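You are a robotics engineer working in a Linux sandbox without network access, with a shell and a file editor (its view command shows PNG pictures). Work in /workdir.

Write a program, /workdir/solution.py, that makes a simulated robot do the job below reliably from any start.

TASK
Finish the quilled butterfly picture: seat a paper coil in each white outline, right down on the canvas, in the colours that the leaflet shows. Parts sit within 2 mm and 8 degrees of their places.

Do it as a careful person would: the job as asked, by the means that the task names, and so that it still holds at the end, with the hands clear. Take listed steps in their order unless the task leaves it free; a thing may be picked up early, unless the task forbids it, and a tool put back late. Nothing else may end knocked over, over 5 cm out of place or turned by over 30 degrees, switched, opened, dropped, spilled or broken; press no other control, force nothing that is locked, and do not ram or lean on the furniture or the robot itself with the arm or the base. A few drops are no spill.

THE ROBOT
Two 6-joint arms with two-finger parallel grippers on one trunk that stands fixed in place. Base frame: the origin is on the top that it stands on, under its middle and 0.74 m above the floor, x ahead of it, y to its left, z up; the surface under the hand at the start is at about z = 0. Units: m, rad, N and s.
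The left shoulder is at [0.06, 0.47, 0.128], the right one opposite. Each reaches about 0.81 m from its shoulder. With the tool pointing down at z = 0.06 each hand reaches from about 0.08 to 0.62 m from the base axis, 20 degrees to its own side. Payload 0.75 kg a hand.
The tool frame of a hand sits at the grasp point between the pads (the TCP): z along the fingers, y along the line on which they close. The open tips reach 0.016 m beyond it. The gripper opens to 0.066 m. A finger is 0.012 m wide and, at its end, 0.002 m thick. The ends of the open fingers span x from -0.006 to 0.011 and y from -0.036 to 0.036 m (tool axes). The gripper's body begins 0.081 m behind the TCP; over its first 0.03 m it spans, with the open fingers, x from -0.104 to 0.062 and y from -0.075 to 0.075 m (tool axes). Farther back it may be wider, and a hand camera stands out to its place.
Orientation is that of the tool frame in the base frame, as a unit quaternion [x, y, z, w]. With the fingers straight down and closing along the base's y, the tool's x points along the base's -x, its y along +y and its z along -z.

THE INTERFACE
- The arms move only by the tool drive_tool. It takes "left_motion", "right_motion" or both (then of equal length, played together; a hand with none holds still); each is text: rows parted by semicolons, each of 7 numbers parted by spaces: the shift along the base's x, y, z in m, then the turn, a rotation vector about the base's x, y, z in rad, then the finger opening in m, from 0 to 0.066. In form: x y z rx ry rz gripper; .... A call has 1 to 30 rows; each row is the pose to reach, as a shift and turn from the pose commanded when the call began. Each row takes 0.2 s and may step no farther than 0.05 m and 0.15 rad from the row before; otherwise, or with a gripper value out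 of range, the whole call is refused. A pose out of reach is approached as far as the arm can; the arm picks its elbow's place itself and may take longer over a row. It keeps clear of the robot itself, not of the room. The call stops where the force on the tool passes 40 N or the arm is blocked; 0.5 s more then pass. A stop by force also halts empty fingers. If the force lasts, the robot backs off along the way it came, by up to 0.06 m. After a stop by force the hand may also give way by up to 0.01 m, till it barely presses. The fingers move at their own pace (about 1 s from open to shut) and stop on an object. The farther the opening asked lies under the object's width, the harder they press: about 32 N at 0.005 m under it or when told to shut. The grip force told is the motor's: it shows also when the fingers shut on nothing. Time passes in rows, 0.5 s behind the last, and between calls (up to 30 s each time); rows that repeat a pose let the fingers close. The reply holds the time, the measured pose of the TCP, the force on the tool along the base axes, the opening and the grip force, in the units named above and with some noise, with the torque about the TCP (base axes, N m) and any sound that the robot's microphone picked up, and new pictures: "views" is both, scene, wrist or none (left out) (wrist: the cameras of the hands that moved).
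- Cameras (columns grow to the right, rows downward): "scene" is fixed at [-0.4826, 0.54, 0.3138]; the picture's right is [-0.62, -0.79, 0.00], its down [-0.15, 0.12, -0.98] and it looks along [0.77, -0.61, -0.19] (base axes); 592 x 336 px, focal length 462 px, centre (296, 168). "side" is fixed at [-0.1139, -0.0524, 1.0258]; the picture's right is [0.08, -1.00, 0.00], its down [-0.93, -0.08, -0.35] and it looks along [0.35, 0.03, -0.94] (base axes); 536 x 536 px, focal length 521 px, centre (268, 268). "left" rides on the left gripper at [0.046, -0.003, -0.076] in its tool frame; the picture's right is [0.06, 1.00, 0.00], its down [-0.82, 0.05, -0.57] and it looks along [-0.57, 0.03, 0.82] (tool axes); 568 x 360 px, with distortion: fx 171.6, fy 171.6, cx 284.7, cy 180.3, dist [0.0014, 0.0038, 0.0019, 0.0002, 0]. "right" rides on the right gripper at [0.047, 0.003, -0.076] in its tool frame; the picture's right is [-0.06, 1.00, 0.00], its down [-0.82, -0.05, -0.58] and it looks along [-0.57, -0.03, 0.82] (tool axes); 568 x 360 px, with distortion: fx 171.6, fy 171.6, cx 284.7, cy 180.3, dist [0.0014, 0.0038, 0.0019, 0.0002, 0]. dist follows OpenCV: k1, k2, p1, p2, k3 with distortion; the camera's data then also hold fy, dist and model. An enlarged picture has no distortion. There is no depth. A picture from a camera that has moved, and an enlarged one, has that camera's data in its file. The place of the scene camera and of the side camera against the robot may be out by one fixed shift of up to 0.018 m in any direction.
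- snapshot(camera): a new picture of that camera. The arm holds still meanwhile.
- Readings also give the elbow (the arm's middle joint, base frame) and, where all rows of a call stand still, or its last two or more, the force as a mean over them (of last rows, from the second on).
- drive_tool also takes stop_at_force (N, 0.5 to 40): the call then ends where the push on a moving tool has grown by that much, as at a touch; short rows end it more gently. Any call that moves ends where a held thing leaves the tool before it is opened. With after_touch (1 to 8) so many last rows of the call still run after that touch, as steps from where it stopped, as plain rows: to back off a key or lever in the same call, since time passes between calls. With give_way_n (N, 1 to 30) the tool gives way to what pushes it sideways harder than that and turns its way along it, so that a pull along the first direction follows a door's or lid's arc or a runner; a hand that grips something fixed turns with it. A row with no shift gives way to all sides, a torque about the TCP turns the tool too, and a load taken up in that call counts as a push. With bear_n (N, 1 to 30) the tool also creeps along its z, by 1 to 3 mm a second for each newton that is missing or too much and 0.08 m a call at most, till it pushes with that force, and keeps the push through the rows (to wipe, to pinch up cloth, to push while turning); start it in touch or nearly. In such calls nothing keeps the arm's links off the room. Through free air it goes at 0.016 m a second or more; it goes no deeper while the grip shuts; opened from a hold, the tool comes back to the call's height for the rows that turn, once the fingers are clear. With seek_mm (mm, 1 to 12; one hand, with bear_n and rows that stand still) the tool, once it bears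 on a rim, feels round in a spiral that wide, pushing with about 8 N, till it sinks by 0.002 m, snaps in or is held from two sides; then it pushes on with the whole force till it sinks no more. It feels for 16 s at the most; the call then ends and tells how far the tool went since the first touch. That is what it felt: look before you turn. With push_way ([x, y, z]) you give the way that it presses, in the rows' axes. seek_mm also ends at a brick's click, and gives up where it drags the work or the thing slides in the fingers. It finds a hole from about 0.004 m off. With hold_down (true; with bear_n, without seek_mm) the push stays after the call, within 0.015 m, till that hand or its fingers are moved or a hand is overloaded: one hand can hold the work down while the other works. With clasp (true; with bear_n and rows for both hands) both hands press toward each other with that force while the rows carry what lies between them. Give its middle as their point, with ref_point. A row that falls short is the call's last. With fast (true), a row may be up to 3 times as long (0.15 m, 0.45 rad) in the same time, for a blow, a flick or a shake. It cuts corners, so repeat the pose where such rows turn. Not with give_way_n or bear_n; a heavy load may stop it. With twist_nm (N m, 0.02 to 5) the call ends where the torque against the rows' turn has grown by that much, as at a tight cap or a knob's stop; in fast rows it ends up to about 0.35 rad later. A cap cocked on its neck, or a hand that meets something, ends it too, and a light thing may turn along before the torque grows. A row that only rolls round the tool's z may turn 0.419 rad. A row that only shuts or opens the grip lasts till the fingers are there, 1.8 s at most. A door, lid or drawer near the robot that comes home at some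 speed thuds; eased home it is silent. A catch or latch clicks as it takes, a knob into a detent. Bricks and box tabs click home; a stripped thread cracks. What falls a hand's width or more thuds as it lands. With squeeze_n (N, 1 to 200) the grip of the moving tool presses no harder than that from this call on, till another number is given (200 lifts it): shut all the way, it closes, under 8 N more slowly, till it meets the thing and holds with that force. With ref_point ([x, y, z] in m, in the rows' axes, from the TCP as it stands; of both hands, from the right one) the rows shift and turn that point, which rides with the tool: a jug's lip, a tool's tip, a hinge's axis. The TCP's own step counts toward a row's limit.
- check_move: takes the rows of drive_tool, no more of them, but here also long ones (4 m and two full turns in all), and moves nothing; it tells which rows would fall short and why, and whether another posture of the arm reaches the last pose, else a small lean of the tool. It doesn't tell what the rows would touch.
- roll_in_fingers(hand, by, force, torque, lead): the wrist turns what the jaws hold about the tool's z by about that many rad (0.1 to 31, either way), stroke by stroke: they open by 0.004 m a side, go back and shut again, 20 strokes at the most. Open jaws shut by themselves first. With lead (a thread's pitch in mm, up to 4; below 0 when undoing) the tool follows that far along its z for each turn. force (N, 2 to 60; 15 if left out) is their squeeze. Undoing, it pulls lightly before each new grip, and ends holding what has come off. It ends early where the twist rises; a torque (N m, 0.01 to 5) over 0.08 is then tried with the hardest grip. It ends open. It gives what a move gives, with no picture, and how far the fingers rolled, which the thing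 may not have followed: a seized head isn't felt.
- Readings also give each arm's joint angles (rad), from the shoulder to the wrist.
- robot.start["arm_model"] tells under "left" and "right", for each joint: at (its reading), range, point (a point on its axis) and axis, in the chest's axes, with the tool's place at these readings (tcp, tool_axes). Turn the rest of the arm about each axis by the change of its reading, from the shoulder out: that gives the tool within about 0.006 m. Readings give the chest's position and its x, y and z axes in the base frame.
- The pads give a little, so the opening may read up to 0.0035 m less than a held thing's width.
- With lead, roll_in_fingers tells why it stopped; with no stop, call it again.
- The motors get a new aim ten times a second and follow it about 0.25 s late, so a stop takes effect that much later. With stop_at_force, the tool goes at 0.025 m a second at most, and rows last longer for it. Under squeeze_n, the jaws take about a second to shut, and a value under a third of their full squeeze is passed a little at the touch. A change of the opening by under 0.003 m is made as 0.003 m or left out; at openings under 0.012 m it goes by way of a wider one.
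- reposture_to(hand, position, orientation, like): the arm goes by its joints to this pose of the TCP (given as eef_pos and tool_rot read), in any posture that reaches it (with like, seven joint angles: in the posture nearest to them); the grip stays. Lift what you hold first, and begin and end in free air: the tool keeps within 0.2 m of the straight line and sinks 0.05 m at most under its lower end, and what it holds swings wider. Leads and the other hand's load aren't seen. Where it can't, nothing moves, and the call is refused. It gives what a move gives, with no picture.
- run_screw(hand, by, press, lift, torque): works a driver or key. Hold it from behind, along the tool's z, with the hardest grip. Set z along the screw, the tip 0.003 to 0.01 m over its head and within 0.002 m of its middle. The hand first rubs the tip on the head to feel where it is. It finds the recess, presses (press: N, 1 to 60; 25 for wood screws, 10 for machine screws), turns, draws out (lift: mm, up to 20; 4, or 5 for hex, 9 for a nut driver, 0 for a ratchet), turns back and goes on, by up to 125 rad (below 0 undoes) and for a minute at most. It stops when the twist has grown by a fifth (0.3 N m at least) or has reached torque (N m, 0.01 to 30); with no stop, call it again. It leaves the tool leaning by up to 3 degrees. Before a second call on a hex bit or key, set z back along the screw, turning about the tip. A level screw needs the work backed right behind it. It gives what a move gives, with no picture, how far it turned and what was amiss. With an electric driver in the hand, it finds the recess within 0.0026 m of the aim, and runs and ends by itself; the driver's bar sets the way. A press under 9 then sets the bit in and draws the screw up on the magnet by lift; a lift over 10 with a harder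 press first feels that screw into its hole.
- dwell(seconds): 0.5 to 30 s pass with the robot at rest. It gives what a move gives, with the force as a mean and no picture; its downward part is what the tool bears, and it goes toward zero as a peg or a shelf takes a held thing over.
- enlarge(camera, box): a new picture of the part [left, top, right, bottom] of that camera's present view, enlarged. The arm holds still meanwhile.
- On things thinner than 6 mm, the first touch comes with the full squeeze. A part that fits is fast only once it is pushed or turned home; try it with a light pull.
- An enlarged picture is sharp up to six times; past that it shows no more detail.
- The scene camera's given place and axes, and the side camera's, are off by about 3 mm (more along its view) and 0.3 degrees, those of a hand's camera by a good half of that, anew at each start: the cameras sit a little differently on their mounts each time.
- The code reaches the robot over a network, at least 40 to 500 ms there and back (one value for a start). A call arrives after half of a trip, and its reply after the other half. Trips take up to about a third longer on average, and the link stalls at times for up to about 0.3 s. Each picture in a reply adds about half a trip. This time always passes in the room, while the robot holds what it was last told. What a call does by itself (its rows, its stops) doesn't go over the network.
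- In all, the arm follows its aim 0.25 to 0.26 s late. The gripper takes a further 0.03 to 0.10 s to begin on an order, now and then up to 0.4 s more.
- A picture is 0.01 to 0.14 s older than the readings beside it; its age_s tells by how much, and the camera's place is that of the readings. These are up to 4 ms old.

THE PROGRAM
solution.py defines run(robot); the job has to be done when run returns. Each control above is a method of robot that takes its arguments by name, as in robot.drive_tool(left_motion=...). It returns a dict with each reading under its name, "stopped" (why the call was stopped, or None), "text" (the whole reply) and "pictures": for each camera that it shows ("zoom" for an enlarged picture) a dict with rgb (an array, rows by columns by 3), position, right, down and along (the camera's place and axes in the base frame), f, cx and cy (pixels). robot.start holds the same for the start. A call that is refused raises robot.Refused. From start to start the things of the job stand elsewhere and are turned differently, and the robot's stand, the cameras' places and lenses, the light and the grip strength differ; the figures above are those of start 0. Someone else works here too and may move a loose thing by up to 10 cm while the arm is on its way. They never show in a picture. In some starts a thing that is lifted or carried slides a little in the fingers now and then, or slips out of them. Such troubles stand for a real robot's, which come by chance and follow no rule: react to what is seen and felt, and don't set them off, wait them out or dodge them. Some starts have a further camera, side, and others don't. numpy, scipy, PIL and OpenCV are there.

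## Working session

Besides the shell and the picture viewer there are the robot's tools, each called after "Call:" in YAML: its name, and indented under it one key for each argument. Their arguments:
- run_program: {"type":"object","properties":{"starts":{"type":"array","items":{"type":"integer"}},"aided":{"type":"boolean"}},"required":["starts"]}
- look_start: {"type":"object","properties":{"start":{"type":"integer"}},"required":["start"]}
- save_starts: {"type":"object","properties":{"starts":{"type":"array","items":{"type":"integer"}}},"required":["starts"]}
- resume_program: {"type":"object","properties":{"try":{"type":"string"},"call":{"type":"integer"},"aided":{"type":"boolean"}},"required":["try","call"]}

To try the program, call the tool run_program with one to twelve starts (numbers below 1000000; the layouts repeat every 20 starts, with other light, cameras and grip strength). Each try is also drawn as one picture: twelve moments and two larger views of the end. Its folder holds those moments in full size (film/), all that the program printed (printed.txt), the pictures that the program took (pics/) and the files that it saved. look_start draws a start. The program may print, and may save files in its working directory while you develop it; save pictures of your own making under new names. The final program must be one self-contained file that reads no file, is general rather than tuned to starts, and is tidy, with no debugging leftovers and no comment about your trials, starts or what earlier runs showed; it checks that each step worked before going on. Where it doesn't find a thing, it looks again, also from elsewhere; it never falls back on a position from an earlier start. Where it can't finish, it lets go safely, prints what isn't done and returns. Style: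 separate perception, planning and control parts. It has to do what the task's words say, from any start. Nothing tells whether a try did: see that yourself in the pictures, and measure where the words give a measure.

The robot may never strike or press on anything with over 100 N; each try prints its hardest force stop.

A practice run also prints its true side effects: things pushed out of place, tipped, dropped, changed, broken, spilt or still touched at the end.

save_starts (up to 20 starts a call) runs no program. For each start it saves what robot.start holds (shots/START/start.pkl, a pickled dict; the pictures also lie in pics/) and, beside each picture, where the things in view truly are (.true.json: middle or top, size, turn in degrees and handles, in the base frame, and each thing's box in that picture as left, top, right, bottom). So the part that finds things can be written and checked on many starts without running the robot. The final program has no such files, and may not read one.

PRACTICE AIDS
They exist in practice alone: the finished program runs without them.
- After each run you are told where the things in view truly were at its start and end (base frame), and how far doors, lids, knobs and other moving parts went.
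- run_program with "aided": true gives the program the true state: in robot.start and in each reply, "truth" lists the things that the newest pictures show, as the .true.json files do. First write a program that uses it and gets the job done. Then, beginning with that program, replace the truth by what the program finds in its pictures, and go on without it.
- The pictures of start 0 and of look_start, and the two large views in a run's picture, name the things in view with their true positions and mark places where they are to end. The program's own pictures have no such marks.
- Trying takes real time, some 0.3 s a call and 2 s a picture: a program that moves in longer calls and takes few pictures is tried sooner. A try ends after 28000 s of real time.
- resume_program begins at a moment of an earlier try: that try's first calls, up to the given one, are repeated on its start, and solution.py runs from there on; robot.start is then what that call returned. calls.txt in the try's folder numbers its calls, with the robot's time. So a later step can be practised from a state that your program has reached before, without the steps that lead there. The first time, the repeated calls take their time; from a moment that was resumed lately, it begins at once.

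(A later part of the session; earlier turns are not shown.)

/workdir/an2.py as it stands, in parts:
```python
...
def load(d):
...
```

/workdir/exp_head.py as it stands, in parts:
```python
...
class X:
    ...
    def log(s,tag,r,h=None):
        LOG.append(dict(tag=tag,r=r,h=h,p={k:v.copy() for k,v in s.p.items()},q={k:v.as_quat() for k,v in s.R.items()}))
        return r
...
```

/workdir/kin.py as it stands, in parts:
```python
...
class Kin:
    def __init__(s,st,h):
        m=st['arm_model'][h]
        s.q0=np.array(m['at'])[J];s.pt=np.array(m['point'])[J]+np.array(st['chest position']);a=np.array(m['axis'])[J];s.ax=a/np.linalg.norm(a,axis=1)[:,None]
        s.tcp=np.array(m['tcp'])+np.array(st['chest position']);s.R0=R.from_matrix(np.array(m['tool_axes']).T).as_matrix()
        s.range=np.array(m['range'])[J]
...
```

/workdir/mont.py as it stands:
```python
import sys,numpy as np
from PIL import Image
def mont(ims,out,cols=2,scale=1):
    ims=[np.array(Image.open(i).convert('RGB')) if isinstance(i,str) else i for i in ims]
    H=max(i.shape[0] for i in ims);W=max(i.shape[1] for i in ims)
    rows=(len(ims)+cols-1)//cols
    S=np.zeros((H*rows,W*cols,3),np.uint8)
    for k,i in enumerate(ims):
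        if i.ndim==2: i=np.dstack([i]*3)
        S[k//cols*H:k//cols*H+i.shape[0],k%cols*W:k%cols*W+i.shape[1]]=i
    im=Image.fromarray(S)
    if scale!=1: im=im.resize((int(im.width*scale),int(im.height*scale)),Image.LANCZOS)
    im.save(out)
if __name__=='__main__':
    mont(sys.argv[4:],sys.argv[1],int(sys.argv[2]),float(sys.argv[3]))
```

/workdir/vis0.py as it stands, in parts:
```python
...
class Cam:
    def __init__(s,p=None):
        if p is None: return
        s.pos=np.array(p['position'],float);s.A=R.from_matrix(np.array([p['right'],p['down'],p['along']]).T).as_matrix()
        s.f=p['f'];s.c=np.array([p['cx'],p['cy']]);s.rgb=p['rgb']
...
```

```bash
mkdir -p /workdir/src; cd /workdir; cat > src/a_base.py <<'EOF'
"""Seats the paper coils of a quilled butterfly picture in their outlines.

The hand cameras find the canvas, whose raised outlines also serve as the target on which both arms are
calibrated. The leaflet gives the colours. Each coil is taken by its upper half, measured in the fingers,
lined up over its outline and lowered into it; a last look at every outline checks the work.

Lengths are in metres and angles in radians. A pose is a 4 x 4 matrix.
"""
from dataclasses import dataclass, field

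import cv2
import numpy as np
from scipy.ndimage import map_coordinates
from scipy.optimize import least_squares
from scipy.spatial.transform import Rotation

MM = 0.001
HANDS = ('left', 'right')


# ======================================================================================================
# Geometry
# ======================================================================================================

def rigid(shift=(0.0, 0.0, 0.0), turn=(0.0, 0.0, 0.0)):
    pose = np.eye(4)
    pose[:3, :3] = cv2.Rodrigues(np.array(turn, float))[0]
    pose[:3, 3] = shift
    return pose


def planar(x, y, yaw, z=0.0):
    return rigid((x, y, z), (0.0, 0.0, yaw))


def raised(pose, height):
    return rigid((0.0, 0.0, height)) @ pose


def nudged(pose, step, pivot):
    """The pose turned by step[3:] about the pivot and shifted by step[:3]."""
    return rigid(pivot + step[:3], step[3:]) @ rigid(-pivot) @ pose


def inverse(pose):
    return np.linalg.inv(pose)


def carry(pose, points):
    return np.asarray(points) @ np.swapaxes(pose[..., :3, :3], -1, -2) + (
        pose[..., None, :3, 3] if pose.ndim > 2 else pose[:3, 3])


def turn_of(pose):
    return Rotation.from_matrix(pose[..., :3, :3]).as_rotvec()


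def offset(pose, goal):
    """The shift and the turn, in the base axes, that lead from pose to goal."""
    turn = goal[..., :3, :3] @ np.swapaxes(pose[..., :3, :3], -1, -2)
    return np.concatenate([goal[..., :3, 3] - pose[..., :3, 3], turn_of(turn)], -1)


def yaw_of(pose):
    return np.arctan2(pose[1, 0], pose[0, 0])


def tilt_of(pose):
    return np.arccos(np.clip(pose[2, 2], -1.0, 1.0))


def wrap(angle):
    return (angle + np.pi) % (2 * np.pi) - np.pi


def norm(vectors):
    return np.linalg.norm(vectors, axis=-1)


def unit(vectors):
    return vectors / np.maximum(norm(vectors), 1e-12)[..., None]


def heading(angle):
    return np.stack([np.cos(angle), np.sin(angle)], -1)


def at_height(points, z):
    return np.concatenate([points, np.broadcast_to(z, points.shape[:-1])[..., None]], -1)


def box_corners(xs, ys, zs):
    return np.array([(x, y, z) for x in xs for y in ys for z in zs], float)


@dataclass
class Prism:
    """An upright body: points of its contour, their outward normals, and the heights of foot and top."""
    points: np.ndarray
    normals: np.ndarray
    foot: float
    top: float

    def corners(self):
        return np.vstack([at_height(self.points, self.foot), at_height(self.points, self.top)])

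    def silhouette(self, eye):
        """The edge that bounds the body as seen from above: its foot in front and its top behind."""
        facing = ((eye[:2] - self.points) * self.normals).sum(1) > 0
        return at_height(self.points, np.where(facing, self.foot, self.top))


def round_contour(radius):
    normals = heading(np.linspace(0, 2 * np.pi, 48, endpoint=False))
    return radius * normals, normals


def drop_contour(radius, length, tip):
    """A teardrop whose round end lies about the origin and whose tip points along x."""
    flank = np.arccos((radius - tip) / length)
    back = heading(np.linspace(flank, 2 * np.pi - flank, 24))
    front = heading(np.linspace(-flank, flank, 5))
    arc, point = radius * back, tip * front + (length, 0.0)
    points = [arc, np.linspace(arc[-1], point[0], 14)[1:-1], point, np.linspace(point[-1], arc[0], 14)[1:-1]]
    return np.vstack(points), np.vstack([back, np.tile(back[-1], (12, 1)), front, np.tile(back[0], (12, 1))])


def lens_contour(half_width, half_length, tip):
    """A leaf shape about the origin with its tips along x."""
    bulge = half_width - tip
    radius = (half_length ** 2 + bulge ** 2) / (2 * bulge)
    span = np.arcsin(half_length / radius)
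    side = heading(np.pi / 2 + np.linspace(-span, span, 26)[1:-1])
    end = heading(np.linspace(np.pi / 2 + span, 3 * np.pi / 2 - span, 5))
    points = np.vstack([(radius + tip) * side - (0.0, radius - bulge), tip * end - (half_length, 0.0)])
    normals = np.vstack([side, end])
    return np.vstack([points, -points]), np.vstack([normals, -normals])


# ======================================================================================================
# The kit: shapes of the coils and the pattern of the outlines
# ======================================================================================================

COIL_HEIGHT = 15 * MM
CANVAS_SIZE = np.array([0.24, 0.20])
CANVAS_TOP = 16.8 * MM
WALL_TOP = 22 * MM
WALL_THICKNESS = 1.06 * MM
FRAME_WIDTH = 17 * MM


@dataclass(eq=False)
class Kind:
    """A shape of coil. Its origin is the middle of its foot where it is widest."""
    name: str
    contour: object
    coil_sizes: tuple
    wall_sizes: tuple
    symmetry: int

    def __post_init__(self):
        self.body = Prism(*self.contour(*np.multiply(self.coil_sizes, MM)), 0.0, COIL_HEIGHT)
        self.wall = self.contour(*np.multiply(self.wall_sizes, MM))
        self.width = 2 * self.coil_sizes[0] * MM


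ROUND = Kind('round', round_contour, (10.9,), (12.21,), 0)
PETAL = Kind('petal', drop_contour, (13.0, 31.4, 1.6), (14.31, 31.24, 2.93), 1)
WING = Kind('wing', drop_contour, (10.5, 19.9, 1.6), (11.77, 19.98, 2.94), 1)
LEAF = Kind('leaf', lens_contour, (10.4, 24.8, 1.3), (11.69, 24.78, 2.52), 2)
KINDS = (ROUND, PETAL, WING, LEAF)

# Kind, place (mm to the right of and above the middle of the canvas) and direction (degrees) of each outline.
FLOWER = np.array([-42.4, 22.4])
PATTERN = [(kind, planar(*np.multiply(place, MM), np.radians(angle), CANVAS_TOP)) for kind, place, angle in (
    [(ROUND, FLOWER, 0)]
    + [(PETAL, FLOWER + 52.2 * heading(np.radians(a)), a + 180) for a in range(30, 360, 60)]
    + [(WING, (53.67, 57.63), -50), (WING, (99.12, 36.43), 180)]
    + [(LEAF, (47.2, -52.23), 34.8), (LEAF, (-25.33, -75.28), -10.2)])]


def wall_faces():
    """Both faces of all outline walls, in the frame of the canvas."""
    points = np.vstack([carry(pose, at_height(kind.wall[0], 0.0))[:, :2] for kind, pose in PATTERN])
    normals = np.vstack([kind.wall[1] @ pose[:2, :2].T for kind, pose in PATTERN])
    normals = np.vstack([normals, -normals])
    return Prism(np.vstack([points, points]) + normals * WALL_THICKNESS / 2, normals, CANVAS_TOP, WALL_TOP)


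WALLS = wall_faces()


# ======================================================================================================
# The robot's build
# ======================================================================================================

FULL_OPENING = 0.066
TIP_LENGTH = 0.016


def finger_corners(side, opening):
    """Corners of the hull of one finger, in the tool frame."""
    tip = box_corners((-0.006, 0.006), (0.0, 0.003), (TIP_LENGTH,))
    root = box_corners((-0.026, 0.026), (0.0, 0.036), (-0.058,))
    return (np.vstack([tip, root]) + (0.0, opening / 2, 0.0)) * (1, side, 1)


class Chain:
    """Kinematics of one arm. Joint angles and poses may come in batches."""

    def __init__(self, start, hand):
        model = start['arm_model'][hand]
        chest = np.array(start['chest position'])
        self.used = np.flatnonzero(norm(np.array(model['axis'])) > 0.5)
        self.count = len(model['axis'])
        self.zero = np.array(model['at'])[self.used]
        self.limits = np.array(model['range'])[self.used]
        self.axes = unit(np.array(model['axis'])[self.used])
        self.points = np.array(model['point'])[self.used] + chest
        self.shoulder = self.points[1]
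        self.home = rigid(model['tcp'] + chest, turn_of(np.array(model['tool_axes']).T))
        self.screws = np.zeros((len(self.used), 4, 4))
        for screw, axis, point in zip(self.screws, self.axes, self.points):
            screw[:3, :3] = np.cross(np.eye(3), axis)
            screw[:3, 3] = np.cross(point, axis)

    def frames(self, q):
        """The tool's pose, a point on each joint's axis and the directions of those axes."""
        angles = (np.asarray(q) - self.zero)[..., None, None]
        moves = np.eye(4) + np.sin(angles) * self.screws + (1 - np.cos(angles)) * (self.screws @ self.screws)
        link, points, axes = np.eye(4), [], []
        for j in range(len(self.zero)):
            link = link @ moves[..., j, :, :]
            points.append(link[..., :3, :3] @ self.points[j] + link[..., :3, 3])
            axes.append(link[..., :3, :3] @ self.axes[j])
        return link @ self.home, np.stack(points, -2), np.stack(axes, -2)

    def tool(self, q):
        return self.frames(q)[0]

    def jacobian(self, q):
        tool, points, axes = self.frames(q)
        columns = np.concatenate([np.cross(axes, tool[..., None, :3, 3] - points), axes], -1)
        return np.swapaxes(columns, -1, -2)

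    def guess(self, pose):
        """A posture with the elbow up and the hand turned about as in the pose."""
        def bearing(tool):
            wrist = tool[..., :3, 3] - 0.2 * tool[..., :3, 2] - self.shoulder
            return np.arctan2(wrist[..., 1], wrist[..., 0])

        def yaw(tool):
            return np.arctan2(-tool[..., 0, 1], tool[..., 1, 1])

        swing = wrap(bearing(pose) - bearing(self.home))
        q = np.tile(self.zero, pose.shape[:-2] + (1,))
        q[..., 0] += swing * np.sign(self.axes[0, 2])
        q[..., 5] += (yaw(pose) - yaw(self.home) - swing) * np.sign(self.axes[5, 2])
        return q

    def solve(self, pose, near=None):
        """Joint angles for the pose, and whether they reach it."""
        q = self.guess(pose) if near is None else np.array(np.broadcast_to(near, pose.shape[:-2] + (6,)))
        for _ in range(25):
            error = offset(self.tool(q), pose)
            if np.abs(error).max() < 1e-6:
                break
            jacobian = self.jacobian(q)
            transposed = np.swapaxes(jacobian, -1, -2)
            step = np.linalg.solve(transposed @ jacobian + 1e-5 * np.eye(6), transposed @ error[..., None])[..., 0]
            q = q + step / np.maximum(1.0, 2.5 * np.abs(step).max(-1, keepdims=True))
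        if near is None:
            q = wrap(q)
        return q, np.abs(error).max(-1) < 1e-4

    def gravity(self, q):
        """The torque with which the arm's weight turns each joint, roughly."""
        tool, points, axes = self.frames(q)
        shoulder, elbow, wrist = points[..., 1, :], points[..., 2, :], points[..., 4, :]
        masses = ((1, 0.8, (shoulder + elbow) / 2), (1, 0.3, elbow), (2, 0.6, (elbow + wrist) / 2),
                  (5, 0.9, 0.55 * wrist + 0.45 * tool[..., :3, 3]))
        torque = 0.0
        for last, mass, centre in masses:
            moment = np.cross(centre[..., None, :] - points, (0.0, 0.0, -9.8 * mass))
            torque = torque + (moment * axes).sum(-1) * (np.arange(6) <= last)
        return torque


def hand_pose(point, yaw, lean=0.0):
    """The tool at a point, fingers down and then leant about the line on which they close.

    The hand camera looks toward the yaw, and a positive lean swings the fingertips that way too."""
    return planar(*point[:2], yaw, point[2]) @ rigid(turn=(0.0, np.pi - lean, 0.0))
EOF
cat > src/b_see.py <<'EOF'


# ======================================================================================================
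# Perception: pictures and the fit of known shapes to their edges
# ======================================================================================================

def camera_pose(picture):
    axes = np.array([picture['right'], picture['down'], picture['along']]).T
    return rigid(picture['position'], turn_of(axes))


class View:
    """A picture of a hand camera, with the calibrated poses of that camera and of its tool."""

    def __init__(self, picture, hand, q, camera, tool, opening):
        self.rgb = np.asarray(picture['rgb'], np.float32)
        self.focal = np.array([picture['f'], picture.get('fy', picture['f'])], float)
        self.centre = np.array([picture['cx'], picture['cy']], float) - 0.5
        self.distortion = picture.get('dist')
        self.hand, self.q, self.camera, self.tool = hand, q, camera, tool
        self.eye = camera[:3, 3]
        self.fingers = self.shadow([carry(tool, finger_corners(side, opening)) for side in (-1, 1)], 1.5 * MM)

    def project(self, points):
        local = (points - self.eye) @ self.camera[:3, :3]
        flat = local[..., :2] / np.maximum(local[..., 2:], 1e-3)
        if self.distortion is not None:
            k1, k2, p1, p2, k3 = self.distortion
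            x, y = flat[..., 0], flat[..., 1]
            r2 = np.minimum(x * x + y * y, 5.0)
            gain = 1 + r2 * (k1 + r2 * (k2 + r2 * k3)) + 2 * (p1 * y + p2 * x)
            flat = flat * gain[..., None] + r2[..., None] * (p2, p1)
        return self.centre + self.focal * flat

    def pixel_size(self, point):
        """The length that one pixel covers at that point."""
        return max((point - self.eye) @ self.camera[:3, 2], 0.01) / self.focal[0]

    def shadow(self, bodies, margin=0.0):
        """Mask of what the convex bodies, given by their corners, cover of the picture."""
        mask = np.zeros(self.rgb.shape[:2], np.uint8)
        for corners in bodies:
            if ((corners - self.eye) @ self.camera[:3, 2]).max() > 0:
                hull = cv2.convexHull(np.round(np.clip(self.project(corners), -2e4, 2e4)).astype(np.int32))
                cv2.fillConvexPoly(mask, hull, 1)
                if margin:
                    width = int(2 * margin / self.pixel_size(corners[0])) + 1
                    cv2.polylines(mask, [hull], True, 1, min(width, 60))
        return mask > 0

    def sample(self, image, points, outside=0):
        """Values of an image of this view at a grid of points."""
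        pixels = np.clip(self.project(points), -1e4, 1e4).astype(np.float32)
        return cv2.remap(image, pixels[..., 0], pixels[..., 1], cv2.INTER_LINEAR, borderValue=outside)

    def shows(self, points):
        """Which of the points lie in the picture and not behind a finger."""
        return self.sample((~self.fingers).astype(np.float32), np.reshape(points, (1, -1, 3)))[0] > 0.99


@dataclass
class Fit:
    pose: np.ndarray
    pivot: np.ndarray
    information: np.ndarray
    visible: int
    matched: int

    @property
    def share(self):
        return self.matched / max(self.visible, 1)


def trace_edges(view, channel, points, normals, up, reach):
    """The sharpest nearby fall of the channel across the contour: its pixel, its direction and its strength."""
    pixels = view.project(points)
    along = view.project(points + 1e-4 * np.cross(normals, up)) - pixels
    across = unit(along[:, ::-1] * (1, -1))
    across *= np.sign(((view.project(points + 1e-4 * normals) - pixels) * across).sum(1))[:, None]
    steps = np.arange(-reach - 1.0, reach + 1.01, 0.5)
    probes = pixels[:, None] + across[:, None] * steps[:, None]
    profile = map_coordinates(channel, [probes[..., 1], probes[..., 0]], order=1, cval=np.nan)
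    fall = np.nan_to_num(profile[:, :-2] - profile[:, 2:])
    steps = steps[1:-1]
    best = (fall * np.exp(-0.5 * (steps / reach) ** 2))[:, 1:-1].argmax(1) + 1
    before, peak, after = (fall[np.arange(len(best)), best + k] for k in (-1, 0, 1))
    between = np.clip(0.5 * (before - after) / np.minimum(before - 2 * peak + after, -1e-6), -1, 1)
    visible = np.isfinite(profile[:, np.abs(np.arange(profile.shape[1]) - 2 * reach - 2) <= 4]).all(1)
    return pixels + across * (steps[best] + 0.5 * between)[:, None], across, np.where(visible, peak, np.nan)


def fit_edges(view, channel, prism, pose, pivot, spread, search, strength, tolerance):
    """Moves a prism from its expected pose onto the falling edges of the channel (NaN where hidden).

    spread says how far it may be shifted and turned about the pivot, search how far off its edges may be
    at first, strength what counts as an edge and tolerance how near an edge has to end up to match."""
    prior = np.diag(np.asarray(spread, float) ** -2)
    pixel = view.pixel_size(pivot)
    last = max(3, int(round(2 * tolerance / pixel)))
    reaches = np.round(np.geomspace(np.clip(search / pixel, last, 40), last, 6)).astype(int)
    step, fitted = np.zeros(6), pose
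    for reach in reaches:
        edge = prism.silhouette(carry(inverse(fitted), view.eye))
        normals = at_height(prism.normals, 0.0) @ fitted[:3, :3].T
        pixels, across, fall = trace_edges(view, channel, carry(fitted, edge), normals, fitted[:3, 2], reach)
        visible = np.isfinite(fall)
        found = np.nan_to_num(fall) > strength
        edge, pixels, across = edge[found], pixels[found], across[found]
        for _ in range(4):
            points = carry(fitted, edge)
            local = (points - view.eye) @ view.camera[:3, :3]
            error = ((view.project(points) - pixels) * across).sum(1)
            slope = np.c_[across, -(across * local[:, :2]).sum(1) / local[:, 2]] * view.focal[0] / local[:, 2:]
            slope = slope @ view.camera[:3, :3].T
            jacobian = np.c_[slope, np.cross(points - pivot - step[:3], slope)]
            weight = 1 / (1 + (error / (0.25 * reach)) ** 2) / (reach / 3) ** 2
            information = jacobian.T @ (weight[:, None] * jacobian)
            step = step - np.linalg.solve(information + prior, jacobian.T @ (weight * error) + prior @ step)
            fitted = nudged(pose, step, pivot)
    matched = np.abs(error) < max(1.0, tolerance / pixel)
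    return Fit(fitted, pivot, information, int(visible.sum()), int(matched.sum()))


def masked(channel, hidden, blur=0.6):
    return np.where(hidden, np.nan, cv2.GaussianBlur(channel, (0, 0), blur))


def table_grid(low, high, cell, z):
    """Points of a level map whose rows run along y and whose columns run along x."""
    xs, ys = np.meshgrid(np.arange(low[0], high[0], cell), np.arange(low[1], high[1], cell))
    return at_height(np.stack([xs, ys], -1), z)


# ======================================================================================================
# Perception: the canvas, and the calibration of the arms on it
# ======================================================================================================

def wall_ridges(view):
    """Thin pale lines on a blue ground."""
    red, green, blue = np.moveaxis(cv2.GaussianBlur(view.rgb, (0, 0), 0.6), -1, 0)
    size = int(np.clip(8 * MM * view.focal[0] / max(view.eye[2], 0.05), 2, 20)) | 1
    patch = np.ones((size + 2, size + 2), np.uint8)
    ground = (blue > 1.25 * red) & (green > 1.05 * red) & (blue > 25)
    ground = cv2.morphologyEx(ground.astype(np.uint8), cv2.MORPH_CLOSE, patch) > 0
    ridges = cv2.morphologyEx(view.rgb.min(2), cv2.MORPH_TOPHAT, patch)
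    return np.clip(ridges - 10, 0, 50) * (ground & ~view.fingers)


def match_canvas(view, centre, radius, yaws, heights, cell):
    """The level pose near the centre at which the pattern covers most of the pale lines."""
    ridges, half = wall_ridges(view), int(0.135 / cell)
    size = radius + half * cell
    templates = []
    for yaw in yaws:
        template = np.zeros((2 * half + 1,) * 2, np.float32)
        cells = np.round(WALLS.points @ planar(0, 0, yaw)[:2, :2].T / cell).astype(int) + half
        template[cells[:, 1], cells[:, 0]] = 1
        templates.append(cv2.GaussianBlur(template, (0, 0), 1.0))
    best = (-1.0, None)
    for z in heights:
        grid = table_grid(centre - size, centre + size, cell, WALL_TOP - 2 * MM + z)
        lines = cv2.GaussianBlur(view.sample(ridges, grid), (0, 0), 1.0)
        for yaw, template in zip(yaws, templates):
            scores = cv2.matchTemplate(lines, template, cv2.TM_CCORR) / np.sqrt((lines ** 2).sum() + 1)
            _, score, _, (column, row) = cv2.minMaxLoc(scores)
            if score > best[0]:
                best = (score, planar(*grid[row + half, column + half, :2], yaw, z))
    return best[1]


def fit_canvas(view, pose, spread, search, bodies=()):
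    """The pose of the canvas from the edges of its walls, or None. The bodies may hide some of them."""
    channel = masked(view.rgb[..., 0], view.fingers | view.shadow(bodies, 0.8 * MM))
    walls = carry(pose, at_height(WALLS.points, WALL_TOP))
    shown = view.shows(walls)
    if shown.sum() < 60:
        return None
    pivot = walls[shown].mean(0)
    fit = fit_edges(view, channel, WALLS, pose, pivot, spread, search, 7.0, 0.3 * MM)
    return fit if fit.matched > 60 and fit.share > 0.55 else None


def spreads(shift, height, tilt, yaw):
    return np.array([shift, shift, height, tilt, tilt, yaw])


class Calibration:
    """Offsets of the joints and of the hand cameras, and the canvas pose, fitted to sightings of the canvas."""
    ARM_SPREAD = np.r_[0.02, 0.02, 0.02, 0.05, 0.04, 0.05, [2 * MM] * 3, [0.003] * 3]
    CANVAS_SPREAD = np.array([0.2, 0.2, 0.5, 1.5 * MM])
    MODEL_ERROR = spreads(0.4 * MM, 0.4 * MM, 0.003, 0.003)

    def __init__(self, chains, mounts):
        self.chains, self.mounts = chains, mounts
        self.spread = np.r_[self.ARM_SPREAD, self.ARM_SPREAD, self.CANVAS_SPREAD]
        self.expected = np.zeros(len(self.spread))
        self.values = self.expected.copy()
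        self.sightings = {hand: [] for hand in HANDS}

    def arm_values(self, hand, values=None):
        return (self.values if values is None else values)[12 * HANDS.index(hand):][:12]

    def offsets(self, hand):
        return self.arm_values(hand)[:6]

    def mount(self, hand, values=None):
        mine = self.arm_values(hand, values)
        return rigid(mine[6:9], mine[9:]) @ self.mounts[hand]

    @property
    def canvas(self):
        return planar(*self.values[24:])

    def view(self, hand, picture, near, opening):
        chain = self.chains[hand]
        q = chain.solve(camera_pose(picture) @ inverse(self.mounts[hand]), near)[0]
        tool = chain.tool(q + self.offsets(hand))
        return View(picture, hand, q, tool @ self.mount(hand), tool, opening)

    def add(self, view, fit):
        if not any(self.sightings.values()):
            self.expected[24:27] = self.values[24:27] = *fit.pose[:2, 3], yaw_of(fit.pose)
        covariance = np.linalg.inv(fit.information + 1e-3 * np.eye(6)) + np.diag(self.MODEL_ERROR ** 2)
        whitening = np.linalg.inv(np.linalg.cholesky(covariance))
        seen = rigid(fit.pivot)
        self.sightings[view.hand].append((view.q, inverse(view.camera) @ seen, inverse(fit.pose) @ seen, whitening))
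        self.values = least_squares(self._residuals, self.values, x_scale=self.spread, loss='soft_l1',
                                    f_scale=2.0, max_nfev=12, ftol=1e-4).x

    def _residuals(self, values):
        parts = [(values - self.expected) / self.spread]
        for hand, sightings in self.sightings.items():
            if sightings:
                q, in_camera, on_canvas, whitening = map(np.array, zip(*sightings))
                cameras = self.chains[hand].tool(q + self.arm_values(hand, values)[:6]) @ self.mount(hand, values)
                errors = offset(cameras @ in_camera, planar(*values[24:]) @ on_canvas)
                parts.append((whitening @ errors[..., None]).ravel())
        return np.concatenate(parts)


def sight_canvas(view, expected, bodies=()):
    """Fits the canvas near its expected pose, or anywhere in front of the robot if there is none."""
    loose = spreads(0.02, 0.02, 0.06, 0.06)
    if expected is None:
        expected = match_canvas(view, np.array([0.28, 0.0]), 0.22, np.radians(np.arange(0, 360, 4)),
                                (-0.015, 0.0, 0.015), 2.5 * MM)
    else:
        fit = fit_canvas(view, expected, loose, 2.5 * MM, bodies)
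        if fit and fit.share > 0.7:
            return fit
    pose = match_canvas(view, expected[:2, 3], 0.045, yaw_of(expected) + np.radians(np.arange(-6, 7, 2)),
                        np.arange(-0.024, 0.025, 0.006), 1.5 * MM)
    for _ in range(3):
        fit = fit_edges_loosely = fit_canvas(view, pose, loose, 5 * MM, bodies)
        if fit:
            return fit
    return None
EOF
cat > t_cal.py <<'EOF'
import pickle,sys,time
exec(open('src/a_base.py').read()+open('src/b_see.py').read())
np.set_printoptions(precision=2,suppress=True,linewidth=200)
from mont import mont
def readpose(r,h): return rigid(r[h+'_eef_pos'],Rotation.from_quat(r[h+'_tool_rot']).as_rotvec())
for d in sys.argv[1:]:
    L=pickle.load(open(d+'/log.pkl','rb'));st=L[0]['r']
    ch={h:Chain(st,h) for h in HANDS}
    cal=Calibration(ch,{h:inverse(readpose(st,h))@camera_pose(st['pictures'][h]) for h in HANDS})
    ims=[]
    for i,e in enumerate(L):
        if e['tag']!='cal':continue
        h=e['h'];r=L[i-1]['r'];t=time.time()
        v=cal.view(h,e['r']['pictures']['zoom'],np.array(r[h+'_joint angles'])[ch[h].used],r[h+'_finger_gap'])
        f=sight_canvas(v,cal.canvas if any(cal.sightings.values()) else None);t1=time.time()
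        if f is None: print(i,h,'fail');continue
        err=offset(cal.canvas@inverse(f.pose)@rigid(f.pivot),rigid(f.pivot))
        cal.add(v,f)
        print(i,h,f.visible,round(f.share,2),err[:3]*1e3,np.degrees(err[3:]),'t %.2f %.2f'%(t1-t,time.time()-t1))
        im=v.rgb.astype(np.uint8);im[v.fingers,0]//=2;im[v.fingers,1]+=50;ims.append(im)
    for h in HANDS: x=cal.arm_values(h);print(np.degrees(x[:6]),x[6:9]*1e3,np.degrees(x[9:]))
    print(cal.values[24:]*[1e3,1e3,57.3,1e3])
    mont(ims[:2]+ims[-2:],'v/a.png',2,1.4)
EOF
OMP_NUM_THREADS=1 python3 t_cal.py runs/004_start0
```

```text
5 left 906 0.98 [265.68 -36.3    1.7 ] [ -2.24   3.35 -91.5 ] t 0.63 0.05
7 left 864 0.9 [-0.86  1.19 -0.28] [-0.37 -0.05 -0.01] t 0.03 0.03
9 left 667 0.91 [-0.49  0.14 -0.27] [-0.3  -0.22  0.05] t 0.02 0.02
11 left 542 0.88 [ 0.25  0.02 -0.16] [-0.16 -0.03  0.05] t 0.02 0.02
13 left 557 0.89 [ 0.08  0.21 -0.13] [-0.13 -0.01  0.02] t 0.02 0.02
15 left 552 0.89 [-0.06  0.01 -0.1 ] [-0.1  -0.02  0.05] t 0.02 0.02
17 left 530 0.92 [0.16 0.07 0.19] [-0.09 -0.04  0.01] t 0.02 0.02
19 left 593 0.87 [-0.11 -0.09 -0.02] [-0.03  0.    0.01] t 0.02 0.02
21 left 606 0.86 [ 0.11 -0.05  0.04] [-0.    0.01  0.04] t 0.02 0.02
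23 left 611 0.86 [ 0.24 -0.1  -0.07] [ 0.01 -0.    0.04] t 0.02 0.02
25 left 453 0.89 [ 0.67  0.31 -0.4 ] [ 0.1  -0.02  0.1 ] t 0.02 0.03
27 left 643 0.89 [ 0.02 -0.67  0.11] [-0.21 -0.09 -0.01] t 0.02 0.03
29 left 719 0.9 [0.37 0.29 0.06] [-0.22 -0.16 -0.03] t 0.02 0.03
31 left 929 0.77 [ 0.12  0.15 -0.01] [ 0.28 -0.25  0.02] t 0.02 0.02
33 left 735 0.89 [-0.16  0.39 -0.48] [ 0.01 -0.24 -0.04] t 0.02 0.02
35 left 660 0.92 [ 0.07  0.38 -0.16] [-0.05 -0.24 -0.01] t 0.02 0.03
37 left 843 0.83 [ 0.19 -0.24 -0.39] [ 0.11  0.1  -0.12] t 0.02 0.02
39 left 548 0.85 [ 0.04  0.41 -0.17] [-0.24 -0.08  0.02] t 0.02 0.02
41 left 616 0.7 [-0.15  0.18  1.45] [-0.12  2.6   0.03] t 0.22 0.03
43 left 1031 0.87 [-0.46 -0.1  -0.1 ] [ 0.2  -0.08 -0.03] t 0.02 0.03
45 left 610 0.85 [-0.22 -0.06 -0.2 ] [-0.15 -0.3   0.01] t 0.02 0.02
47 left 680 0.9 [-0.29 -0.18  0.06] [ 0.34 -0.07 -0.01] t 0.02 0.03
49 left 641 0.92 [-0.52 -0.58  0.09] [ 0.18 -0.01 -0.02] t 0.02 0.03
53 right 923 0.91 [-19.9   -0.49   4.08] [2.18 0.62 2.78] t 0.21 0.13
55 right 834 0.75 [-1.06  0.9  -0.82] [-0.72 -0.74  0.16] t 0.02 0.05
57 right 505 0.83 [-0.74  0.37 -0.31] [-0.49 -0.47  0.16] t 0.02 0.05
59 right 300 0.88 [ 0.03 -0.08  0.07] [-0.15 -0.12  0.08] t 0.02 0.04
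61 right 327 0.89 [-0.3  -0.14 -0.18] [-0.05 -0.11  0.07] t 0.02 0.04
63 right 310 0.88 [0.02 0.12 0.01] [-0.1  -0.04  0.02] t 0.02 0.04
65 right 282 0.92 [0.34 0.19 0.13] [-0.12 -0.1  -0.  ] t 0.02 0.04
67 right 368 0.88 [-0.15 -0.33 -0.04] [-0.07 -0.02  0.02] t 0.02 0.05
69 right 392 0.85 [ 0.03  0.07 -0.05] [-0.07 -0.02  0.01] t 0.02 0.05
71 right 404 0.83 [-0.02  0.03 -0.04] [-0.06 -0.02  0.01] t 0.02 0.04
73 right 479 0.87 [-0.18 -0.65 -0.31] [-0.04  0.08  0.02] t 0.02 0.04
75 right 411 0.77 [1.78 0.59 0.83] [0.34 2.16 0.1 ] t 0.02 0.07
77 right 366 0.94 [ 0.78  0.02 -0.01] [-0.28 -0.61  0.03] t 0.02 0.05
79 right 745 0.81 [-0.   -0.29 -0.42] [-0.   -0.06 -0.03] t 0.02 0.04
81 right 611 0.84 [-0.87 -0.47 -0.58] [-0.02 -0.01 -0.01] t 0.02 0.04
83 right 615 0.8 [-0.65 -0.51 -0.54] [ 0.13  0.02 -0.02] t 0.02 0.04
85 right 1011 0.77 [-0.76 -0.56 -0.35] [0.73 0.04 0.03] t 0.02 0.05
87 right 335 0.9 [-0.08  0.01 -0.61] [-0.2  -0.03 -0.01] t 0.02 0.05
89 right 476 0.88 [-0.    0.43 -0.2 ] [-0.19 -0.12 -0.05] t 0.02 0.04
91 right 1007 0.7 [-0.34  0.68  0.17] [-0.22  0.19 -0.01] t 0.02 0.04
93 right 263 0.96 [0.3  0.58 0.08] [ 0.04 -0.24 -0.06] t 0.02 0.04
95 right 360 0.71 [0.31 0.53 1.5 ] [1.24 1.44 0.05] t 0.02 0.04
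97 right 357 0.79 [0.51 0.55 0.34] [-0.29 -0.17  0.05] t 0.02 0.04
[ 1.68  0.56 -1.04 -2.93 -1.07  1.79] [-0.76  0.22  0.09] [ 0.01 -0.09 -0.01]
[-0.38  0.38 -0.16 -0.39  0.86  3.57] [-2.16 -0.44  0.52] [0.18 0.02 0.01]
[229.25 -30.33 -90.61  -0.14]
```

```bash
cd /workdir; cat >> t_cal.py <<'EOF'
EOF
python3 - <<'EOF'
s=open('/workdir/t_cal.py').read()
s=s.replace("'t %.2f %.2f'%(t1-t,time.time()-t1))","np.degrees(v.q),ch[h].gravity(v.q)[3:],v.tool[:3,2])")
s=s.replace("ims.append(im)","ims.append(im) if i in(41,75,95,5) else 0\n        for p in v.project(carry(f.pose,WALLS.silhouette(carry(inverse(f.pose),v.eye)))):\n            if np.abs(p).max()<1000: cv2.circle(im,(int(p[0]+.5),int(p[1]+.5)),0,(255,0,0),-1)")
open('/workdir/t_cal.py','w').write(s)
EOF
OMP_NUM_THREADS=1 python3 t_cal.py runs/004_start0 | sed -n '14,50p'
```

```text
31 left 929 0.77 [ 0.12  0.15 -0.01] [ 0.28 -0.25  0.02] [ 67.46  32.29  63.56  -0.9   84.69 113.54] [ 0.01 -0.01 -0.  ] [ 0.07  0.01 -1.  ]
33 left 735 0.89 [-0.16  0.39 -0.48] [ 0.01 -0.24 -0.04] [67.99 40.39 59.    0.37 81.07 22.48] [-0.   -0.01  0.  ] [ 0.05 -0.   -1.  ]
35 left 660 0.92 [ 0.07  0.38 -0.16] [-0.05 -0.24 -0.01] [ 68.81  40.48  59.21   0.88  80.97 -21.15] [-0.01 -0.01  0.  ] [ 0.04 -0.   -1.  ]
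37 left 843 0.83 [ 0.19 -0.24 -0.39] [ 0.11  0.1  -0.12] [ 71.91  47.89  31.93   0.89 100.98 -17.95] [-0.01 -0.01  0.  ] [ 0.04 -0.   -1.  ]
39 left 548 0.85 [ 0.04  0.41 -0.17] [-0.24 -0.08  0.02] [ 71.91  40.56  61.98   0.9   80.92 -59.5 ] [-0.01 -0.05  0.  ] [ 0.02  0.04 -1.  ]
41 left 616 0.7 [-0.15  0.18  1.45] [-0.12  2.6   0.03] [  69.73   33.3    74.23    0.42   76.21 -107.95] [-0.01 -0.05  0.  ] [ 0.03  0.05 -1.  ]
43 left 1031 0.87 [-0.46 -0.1  -0.1 ] [ 0.2  -0.08 -0.03] [  69.65   30.37   64.31    0.44   89.45 -108.03] [-0.01 -0.06  0.  ] [ 0.02  0.06 -1.  ]
45 left 610 0.85 [-0.22 -0.06 -0.2 ] [-0.15 -0.3   0.01] [  68.42   25.9    86.27   -0.35   71.31 -154.7 ] [ 0.   -0.05  0.  ] [ 0.04  0.05 -1.  ]
47 left 680 0.9 [-0.29 -0.18  0.06] [ 0.34 -0.07 -0.01] [ 68.42  25.9   79.57   1.05  76.59 -46.57] [-0.01 -0.03  0.  ] [ 0.03  0.02 -1.  ]
49 left 641 0.92 [-0.52 -0.58  0.09] [ 0.18 -0.01 -0.02] [60.85 24.8  78.66  0.04 78.23 60.38] [-0.   -0.02 -0.  ] [ 0.04  0.03 -1.  ]
53 right 923 0.91 [-19.9   -0.49   4.08] [2.18 0.62 2.78] [60.96 21.48 65.22 -0.06 92.93 60.97] [0.   0.01 0.  ] [ 0.    0.01 -1.  ]
55 right 834 0.75 [-1.06  0.9  -0.82] [-0.72 -0.74  0.16] [60.9  21.96 75.3  -0.06 82.01 60.93] [0.   0.01 0.  ] [ 0.02 -0.03 -1.  ]
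57 right 505 0.83 [-0.74  0.37 -0.31] [-0.49 -0.47  0.16] [59.67 22.01 88.03 -0.07 69.93 59.66] [ 0.  0. -0.] [ 0.   -0.03 -1.  ]
59 right 300 0.88 [ 0.03 -0.08  0.07] [-0.15 -0.12  0.08] [63.97 21.46 95.22 -0.08 64.64 63.88] [ 0.   -0.02 -0.  ] [-0.01 -0.05 -1.  ]
61 right 327 0.89 [-0.3  -0.14 -0.18] [-0.05 -0.11  0.07] [63.09 21.37 94.95 -0.08 64.57 63.13] [ 0.   -0.01 -0.  ] [-0.01 -0.04 -1.  ]
63 right 310 0.88 [0.02 0.12 0.01] [-0.1  -0.04  0.02] [64.03 21.4  95.12 -0.1  64.63 63.96] [ 0.   -0.02 -0.  ] [-0.01 -0.04 -1.  ]
65 right 282 0.92 [0.34 0.19 0.13] [-0.12 -0.1  -0.  ] [63.71 19.99 97.42 -0.09 63.86 63.73] [ 0.   -0.02 -0.  ] [-0.01 -0.04 -1.  ]
67 right 368 0.88 [-0.15 -0.33 -0.04] [-0.07 -0.02  0.02] [64.1  19.91 96.01 -0.09 64.26 64.02] [ 0. -0. -0.] [-0.   -0.03 -1.  ]
69 right 392 0.85 [ 0.03  0.07 -0.05] [-0.07 -0.02  0.01] [64.11 19.94 95.07 -0.1  65.9  64.03] [ 0.   -0.01 -0.  ] [-0.01 -0.04 -1.  ]
71 right 404 0.83 [-0.02  0.03 -0.04] [-0.06 -0.02  0.01] [64.11 19.93 95.17 -0.11 64.76 64.03] [0. 0. 0.] [ 0.   -0.02 -1.  ]
73 right 479 0.87 [-0.18 -0.65 -0.31] [-0.04  0.08  0.02] [72.56 23.81 86.7  -0.22 69.11 72.53] [0.   0.01 0.  ] [ 0.01 -0.02 -1.  ]
75 right 411 0.77 [1.78 0.59 0.83] [0.34 2.16 0.1 ] [ 63.43  21.86  92.48  -1.17  67.53 109.36] [ 0.01 -0.03 -0.  ] [-0.   -0.06 -1.  ]
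77 right 366 0.94 [ 0.78  0.02 -0.01] [-0.28 -0.61  0.03] [ 66.12  18.11  98.17  -1.36  66.12 152.65] [ 0.02 -0.03  0.  ] [ 0.   -0.07 -1.  ]
79 right 745 0.81 [-0.   -0.29 -0.42] [-0.   -0.06 -0.03] [ 64.55  20.28  82.4   -1.17  77.54 110.69] [ 0.02 -0.    0.  ] [ 0.01 -0.03 -1.  ]
81 right 611 0.84 [-0.87 -0.47 -0.58] [-0.02 -0.01 -0.01] [65.42 27.75 80.41  0.62 72.04 19.77] [-0.01 -0.    0.  ] [-0.01 -0.02 -1.  ]
83 right 615 0.8 [-0.65 -0.51 -0.54] [ 0.13  0.02 -0.02] [ 66.25  27.6   80.67   1.33  72.21 -23.92] [-0.02 -0.01  0.  ] [-0.03 -0.02 -1.  ]
85 right 1011 0.77 [-0.76 -0.56 -0.35] [0.73 0.04 0.03] [ 69.78  28.78  65.3    1.31  86.5  -20.44] [-0.02 -0.01  0.  ] [-0.03 -0.02 -1.  ]
87 right 335 0.9 [-0.08  0.01 -0.61] [-0.2  -0.03 -0.01] [ 69.93  27.65  83.48   1.05  72.22 -61.81] [-0.01 -0.05  0.  ] [-0.04 -0.07 -1.  ]
89 right 476 0.88 [-0.    0.43 -0.2 ] [-0.19 -0.12 -0.05] [  66.96   21.72   92.77    0.43   69.08 -110.73] [-0.   -0.05  0.  ] [-0.03 -0.07 -1.  ]
91 right 1007 0.7 [-0.34  0.68  0.17] [-0.22  0.19 -0.01] [  67.02   17.69   83.59    0.31   82.65 -110.73] [-0.   -0.05  0.  ] [-0.04 -0.08 -1.  ]
93 right 263 0.96 [0.3  0.58 0.08] [ 0.04 -0.24 -0.06] [  65.27   15.27  101.99   -0.94   66.01 -157.5 ] [ 0.01 -0.05  0.  ] [-0.01 -0.08 -1.  ]
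95 right 360 0.71 [0.31 0.53 1.5 ] [1.24 1.44 0.05] [ 65.57  15.26  95.88   1.3   71.3  -49.59] [-0.02 -0.03  0.  ] [-0.04 -0.05 -1.  ]
97 right 357 0.79 [0.51 0.55 0.34] [-0.29 -0.17  0.05] [56.87 14.72 93.27  0.04 73.45 56.37] [ 0.   -0.02 -0.  ] [-0.02 -0.04 -1.  ]
[ 1.68  0.56 -1.04 -2.93 -1.07  1.79] [-0.76  0.22  0.09] [ 0.01 -0.09 -0.01]
[-0.38  0.38 -0.16 -0.39  0.86  3.57] [-2.16 -0.44  0.52] [0.18 0.02 0.01]
[229.25 -30.33 -90.61  -0.14]
```

View /workdir/v/a.png

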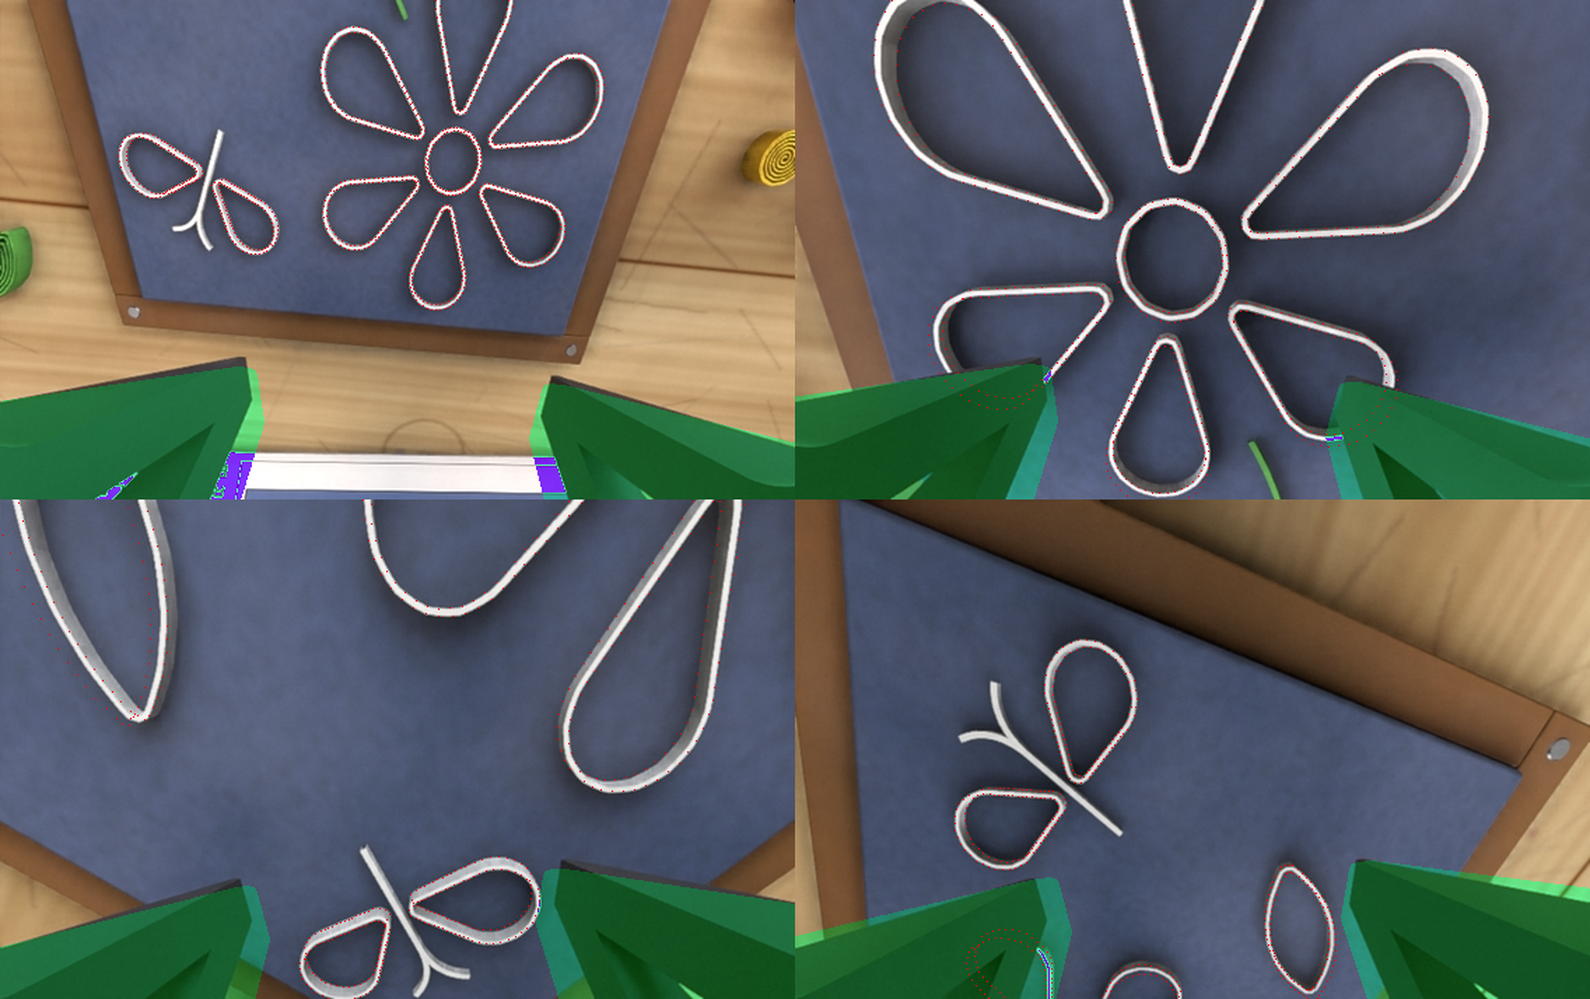

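```bash
cd /workdir; python3 - <<'EOF'
s=open('src/a_base.py').read()
s=s.replace('''    def silhouette(self, eye):
        """The edge that bounds the body as seen from above: its foot in front and its top behind."""
        facing = ((eye[:2] - self.points) * self.normals).sum(1) > 0
        return at_height(self.points, np.where(facing, self.foot, self.top))
''','''    def facing(self, eye):
        return ((eye[:2] - self.points) * self.normals).sum(1) > 0

    def silhouette(self, eye):
        """The edge that bounds the body as seen from above, its foot in front and its top behind, with normals."""
        return at_height(self.points, np.where(self.facing(eye), self.foot, self.top)), at_height(self.normals, 0.0)


class Wall(Prism):
    """A thin wall. Its sides may be as dark as the ground, so only the far edge of its top is trusted."""

    def silhouette(self, eye):
        behind = ~self.facing(eye)
        return at_height(self.points[behind], self.top), at_height(self.normals[behind], 0.0)
''')
s=s.replace("return Prism(np.vstack([points, points])","return Wall(np.vstack([points, points])")
s=s.replace("tip = box_corners((-0.006, 0.006), (0.0, 0.003), (TIP_LENGTH,))","tip = box_corners((-0.005, 0.008), (0.0005, 0.003), (TIP_LENGTH,))")
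s=s.replace("root = box_corners((-0.026, 0.026), (0.0, 0.036), (-0.058,))","root = box_corners((-0.024, 0.029), (0.0005, 0.036), (-0.058,))")
open('src/a_base.py','w').write(s)
s=open('src/b_see.py').read()
s=s.replace('''        edge = prism.silhouette(carry(inverse(fitted), view.eye))
        normals = at_height(prism.normals, 0.0) @ fitted[:3, :3].T
''','''        edge, normals = prism.silhouette(carry(inverse(fitted), view.eye))
        normals = normals @ fitted[:3, :3].T
''')
s=s.replace('''    for _ in range(3):
        fit = fit_edges_loosely = fit_canvas(view, pose, loose, 5 * MM, bodies)
        if fit:
            return fit
    return None
''','''    return fit_canvas(view, pose, loose, 5 * MM, bodies)
''')
s=s.replace("fit.matched > 60","fit.matched > 40").replace("search, 7.0, 0.3 * MM)","search, 10.0, 0.3 * MM)")
open('src/b_see.py','w').write(s)
s=open('t_cal.py').read()
s=s.replace("v.eye)))):","v.eye))[0])):").replace(",np.degrees(v.q),ch[h].gravity(v.q)[3:],v.tool[:3,2])",")")
open('t_cal.py','w').write(s)
EOF
OMP_NUM_THREADS=1 python3 t_cal.py runs/004_start10 runs/004_start19  runs/004_start0 | awk '{ if (NR%1==0) print }' | cut -c1-80 | paste - - | column -t -s$'\t'
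```

```text
bash: column: command not found
```

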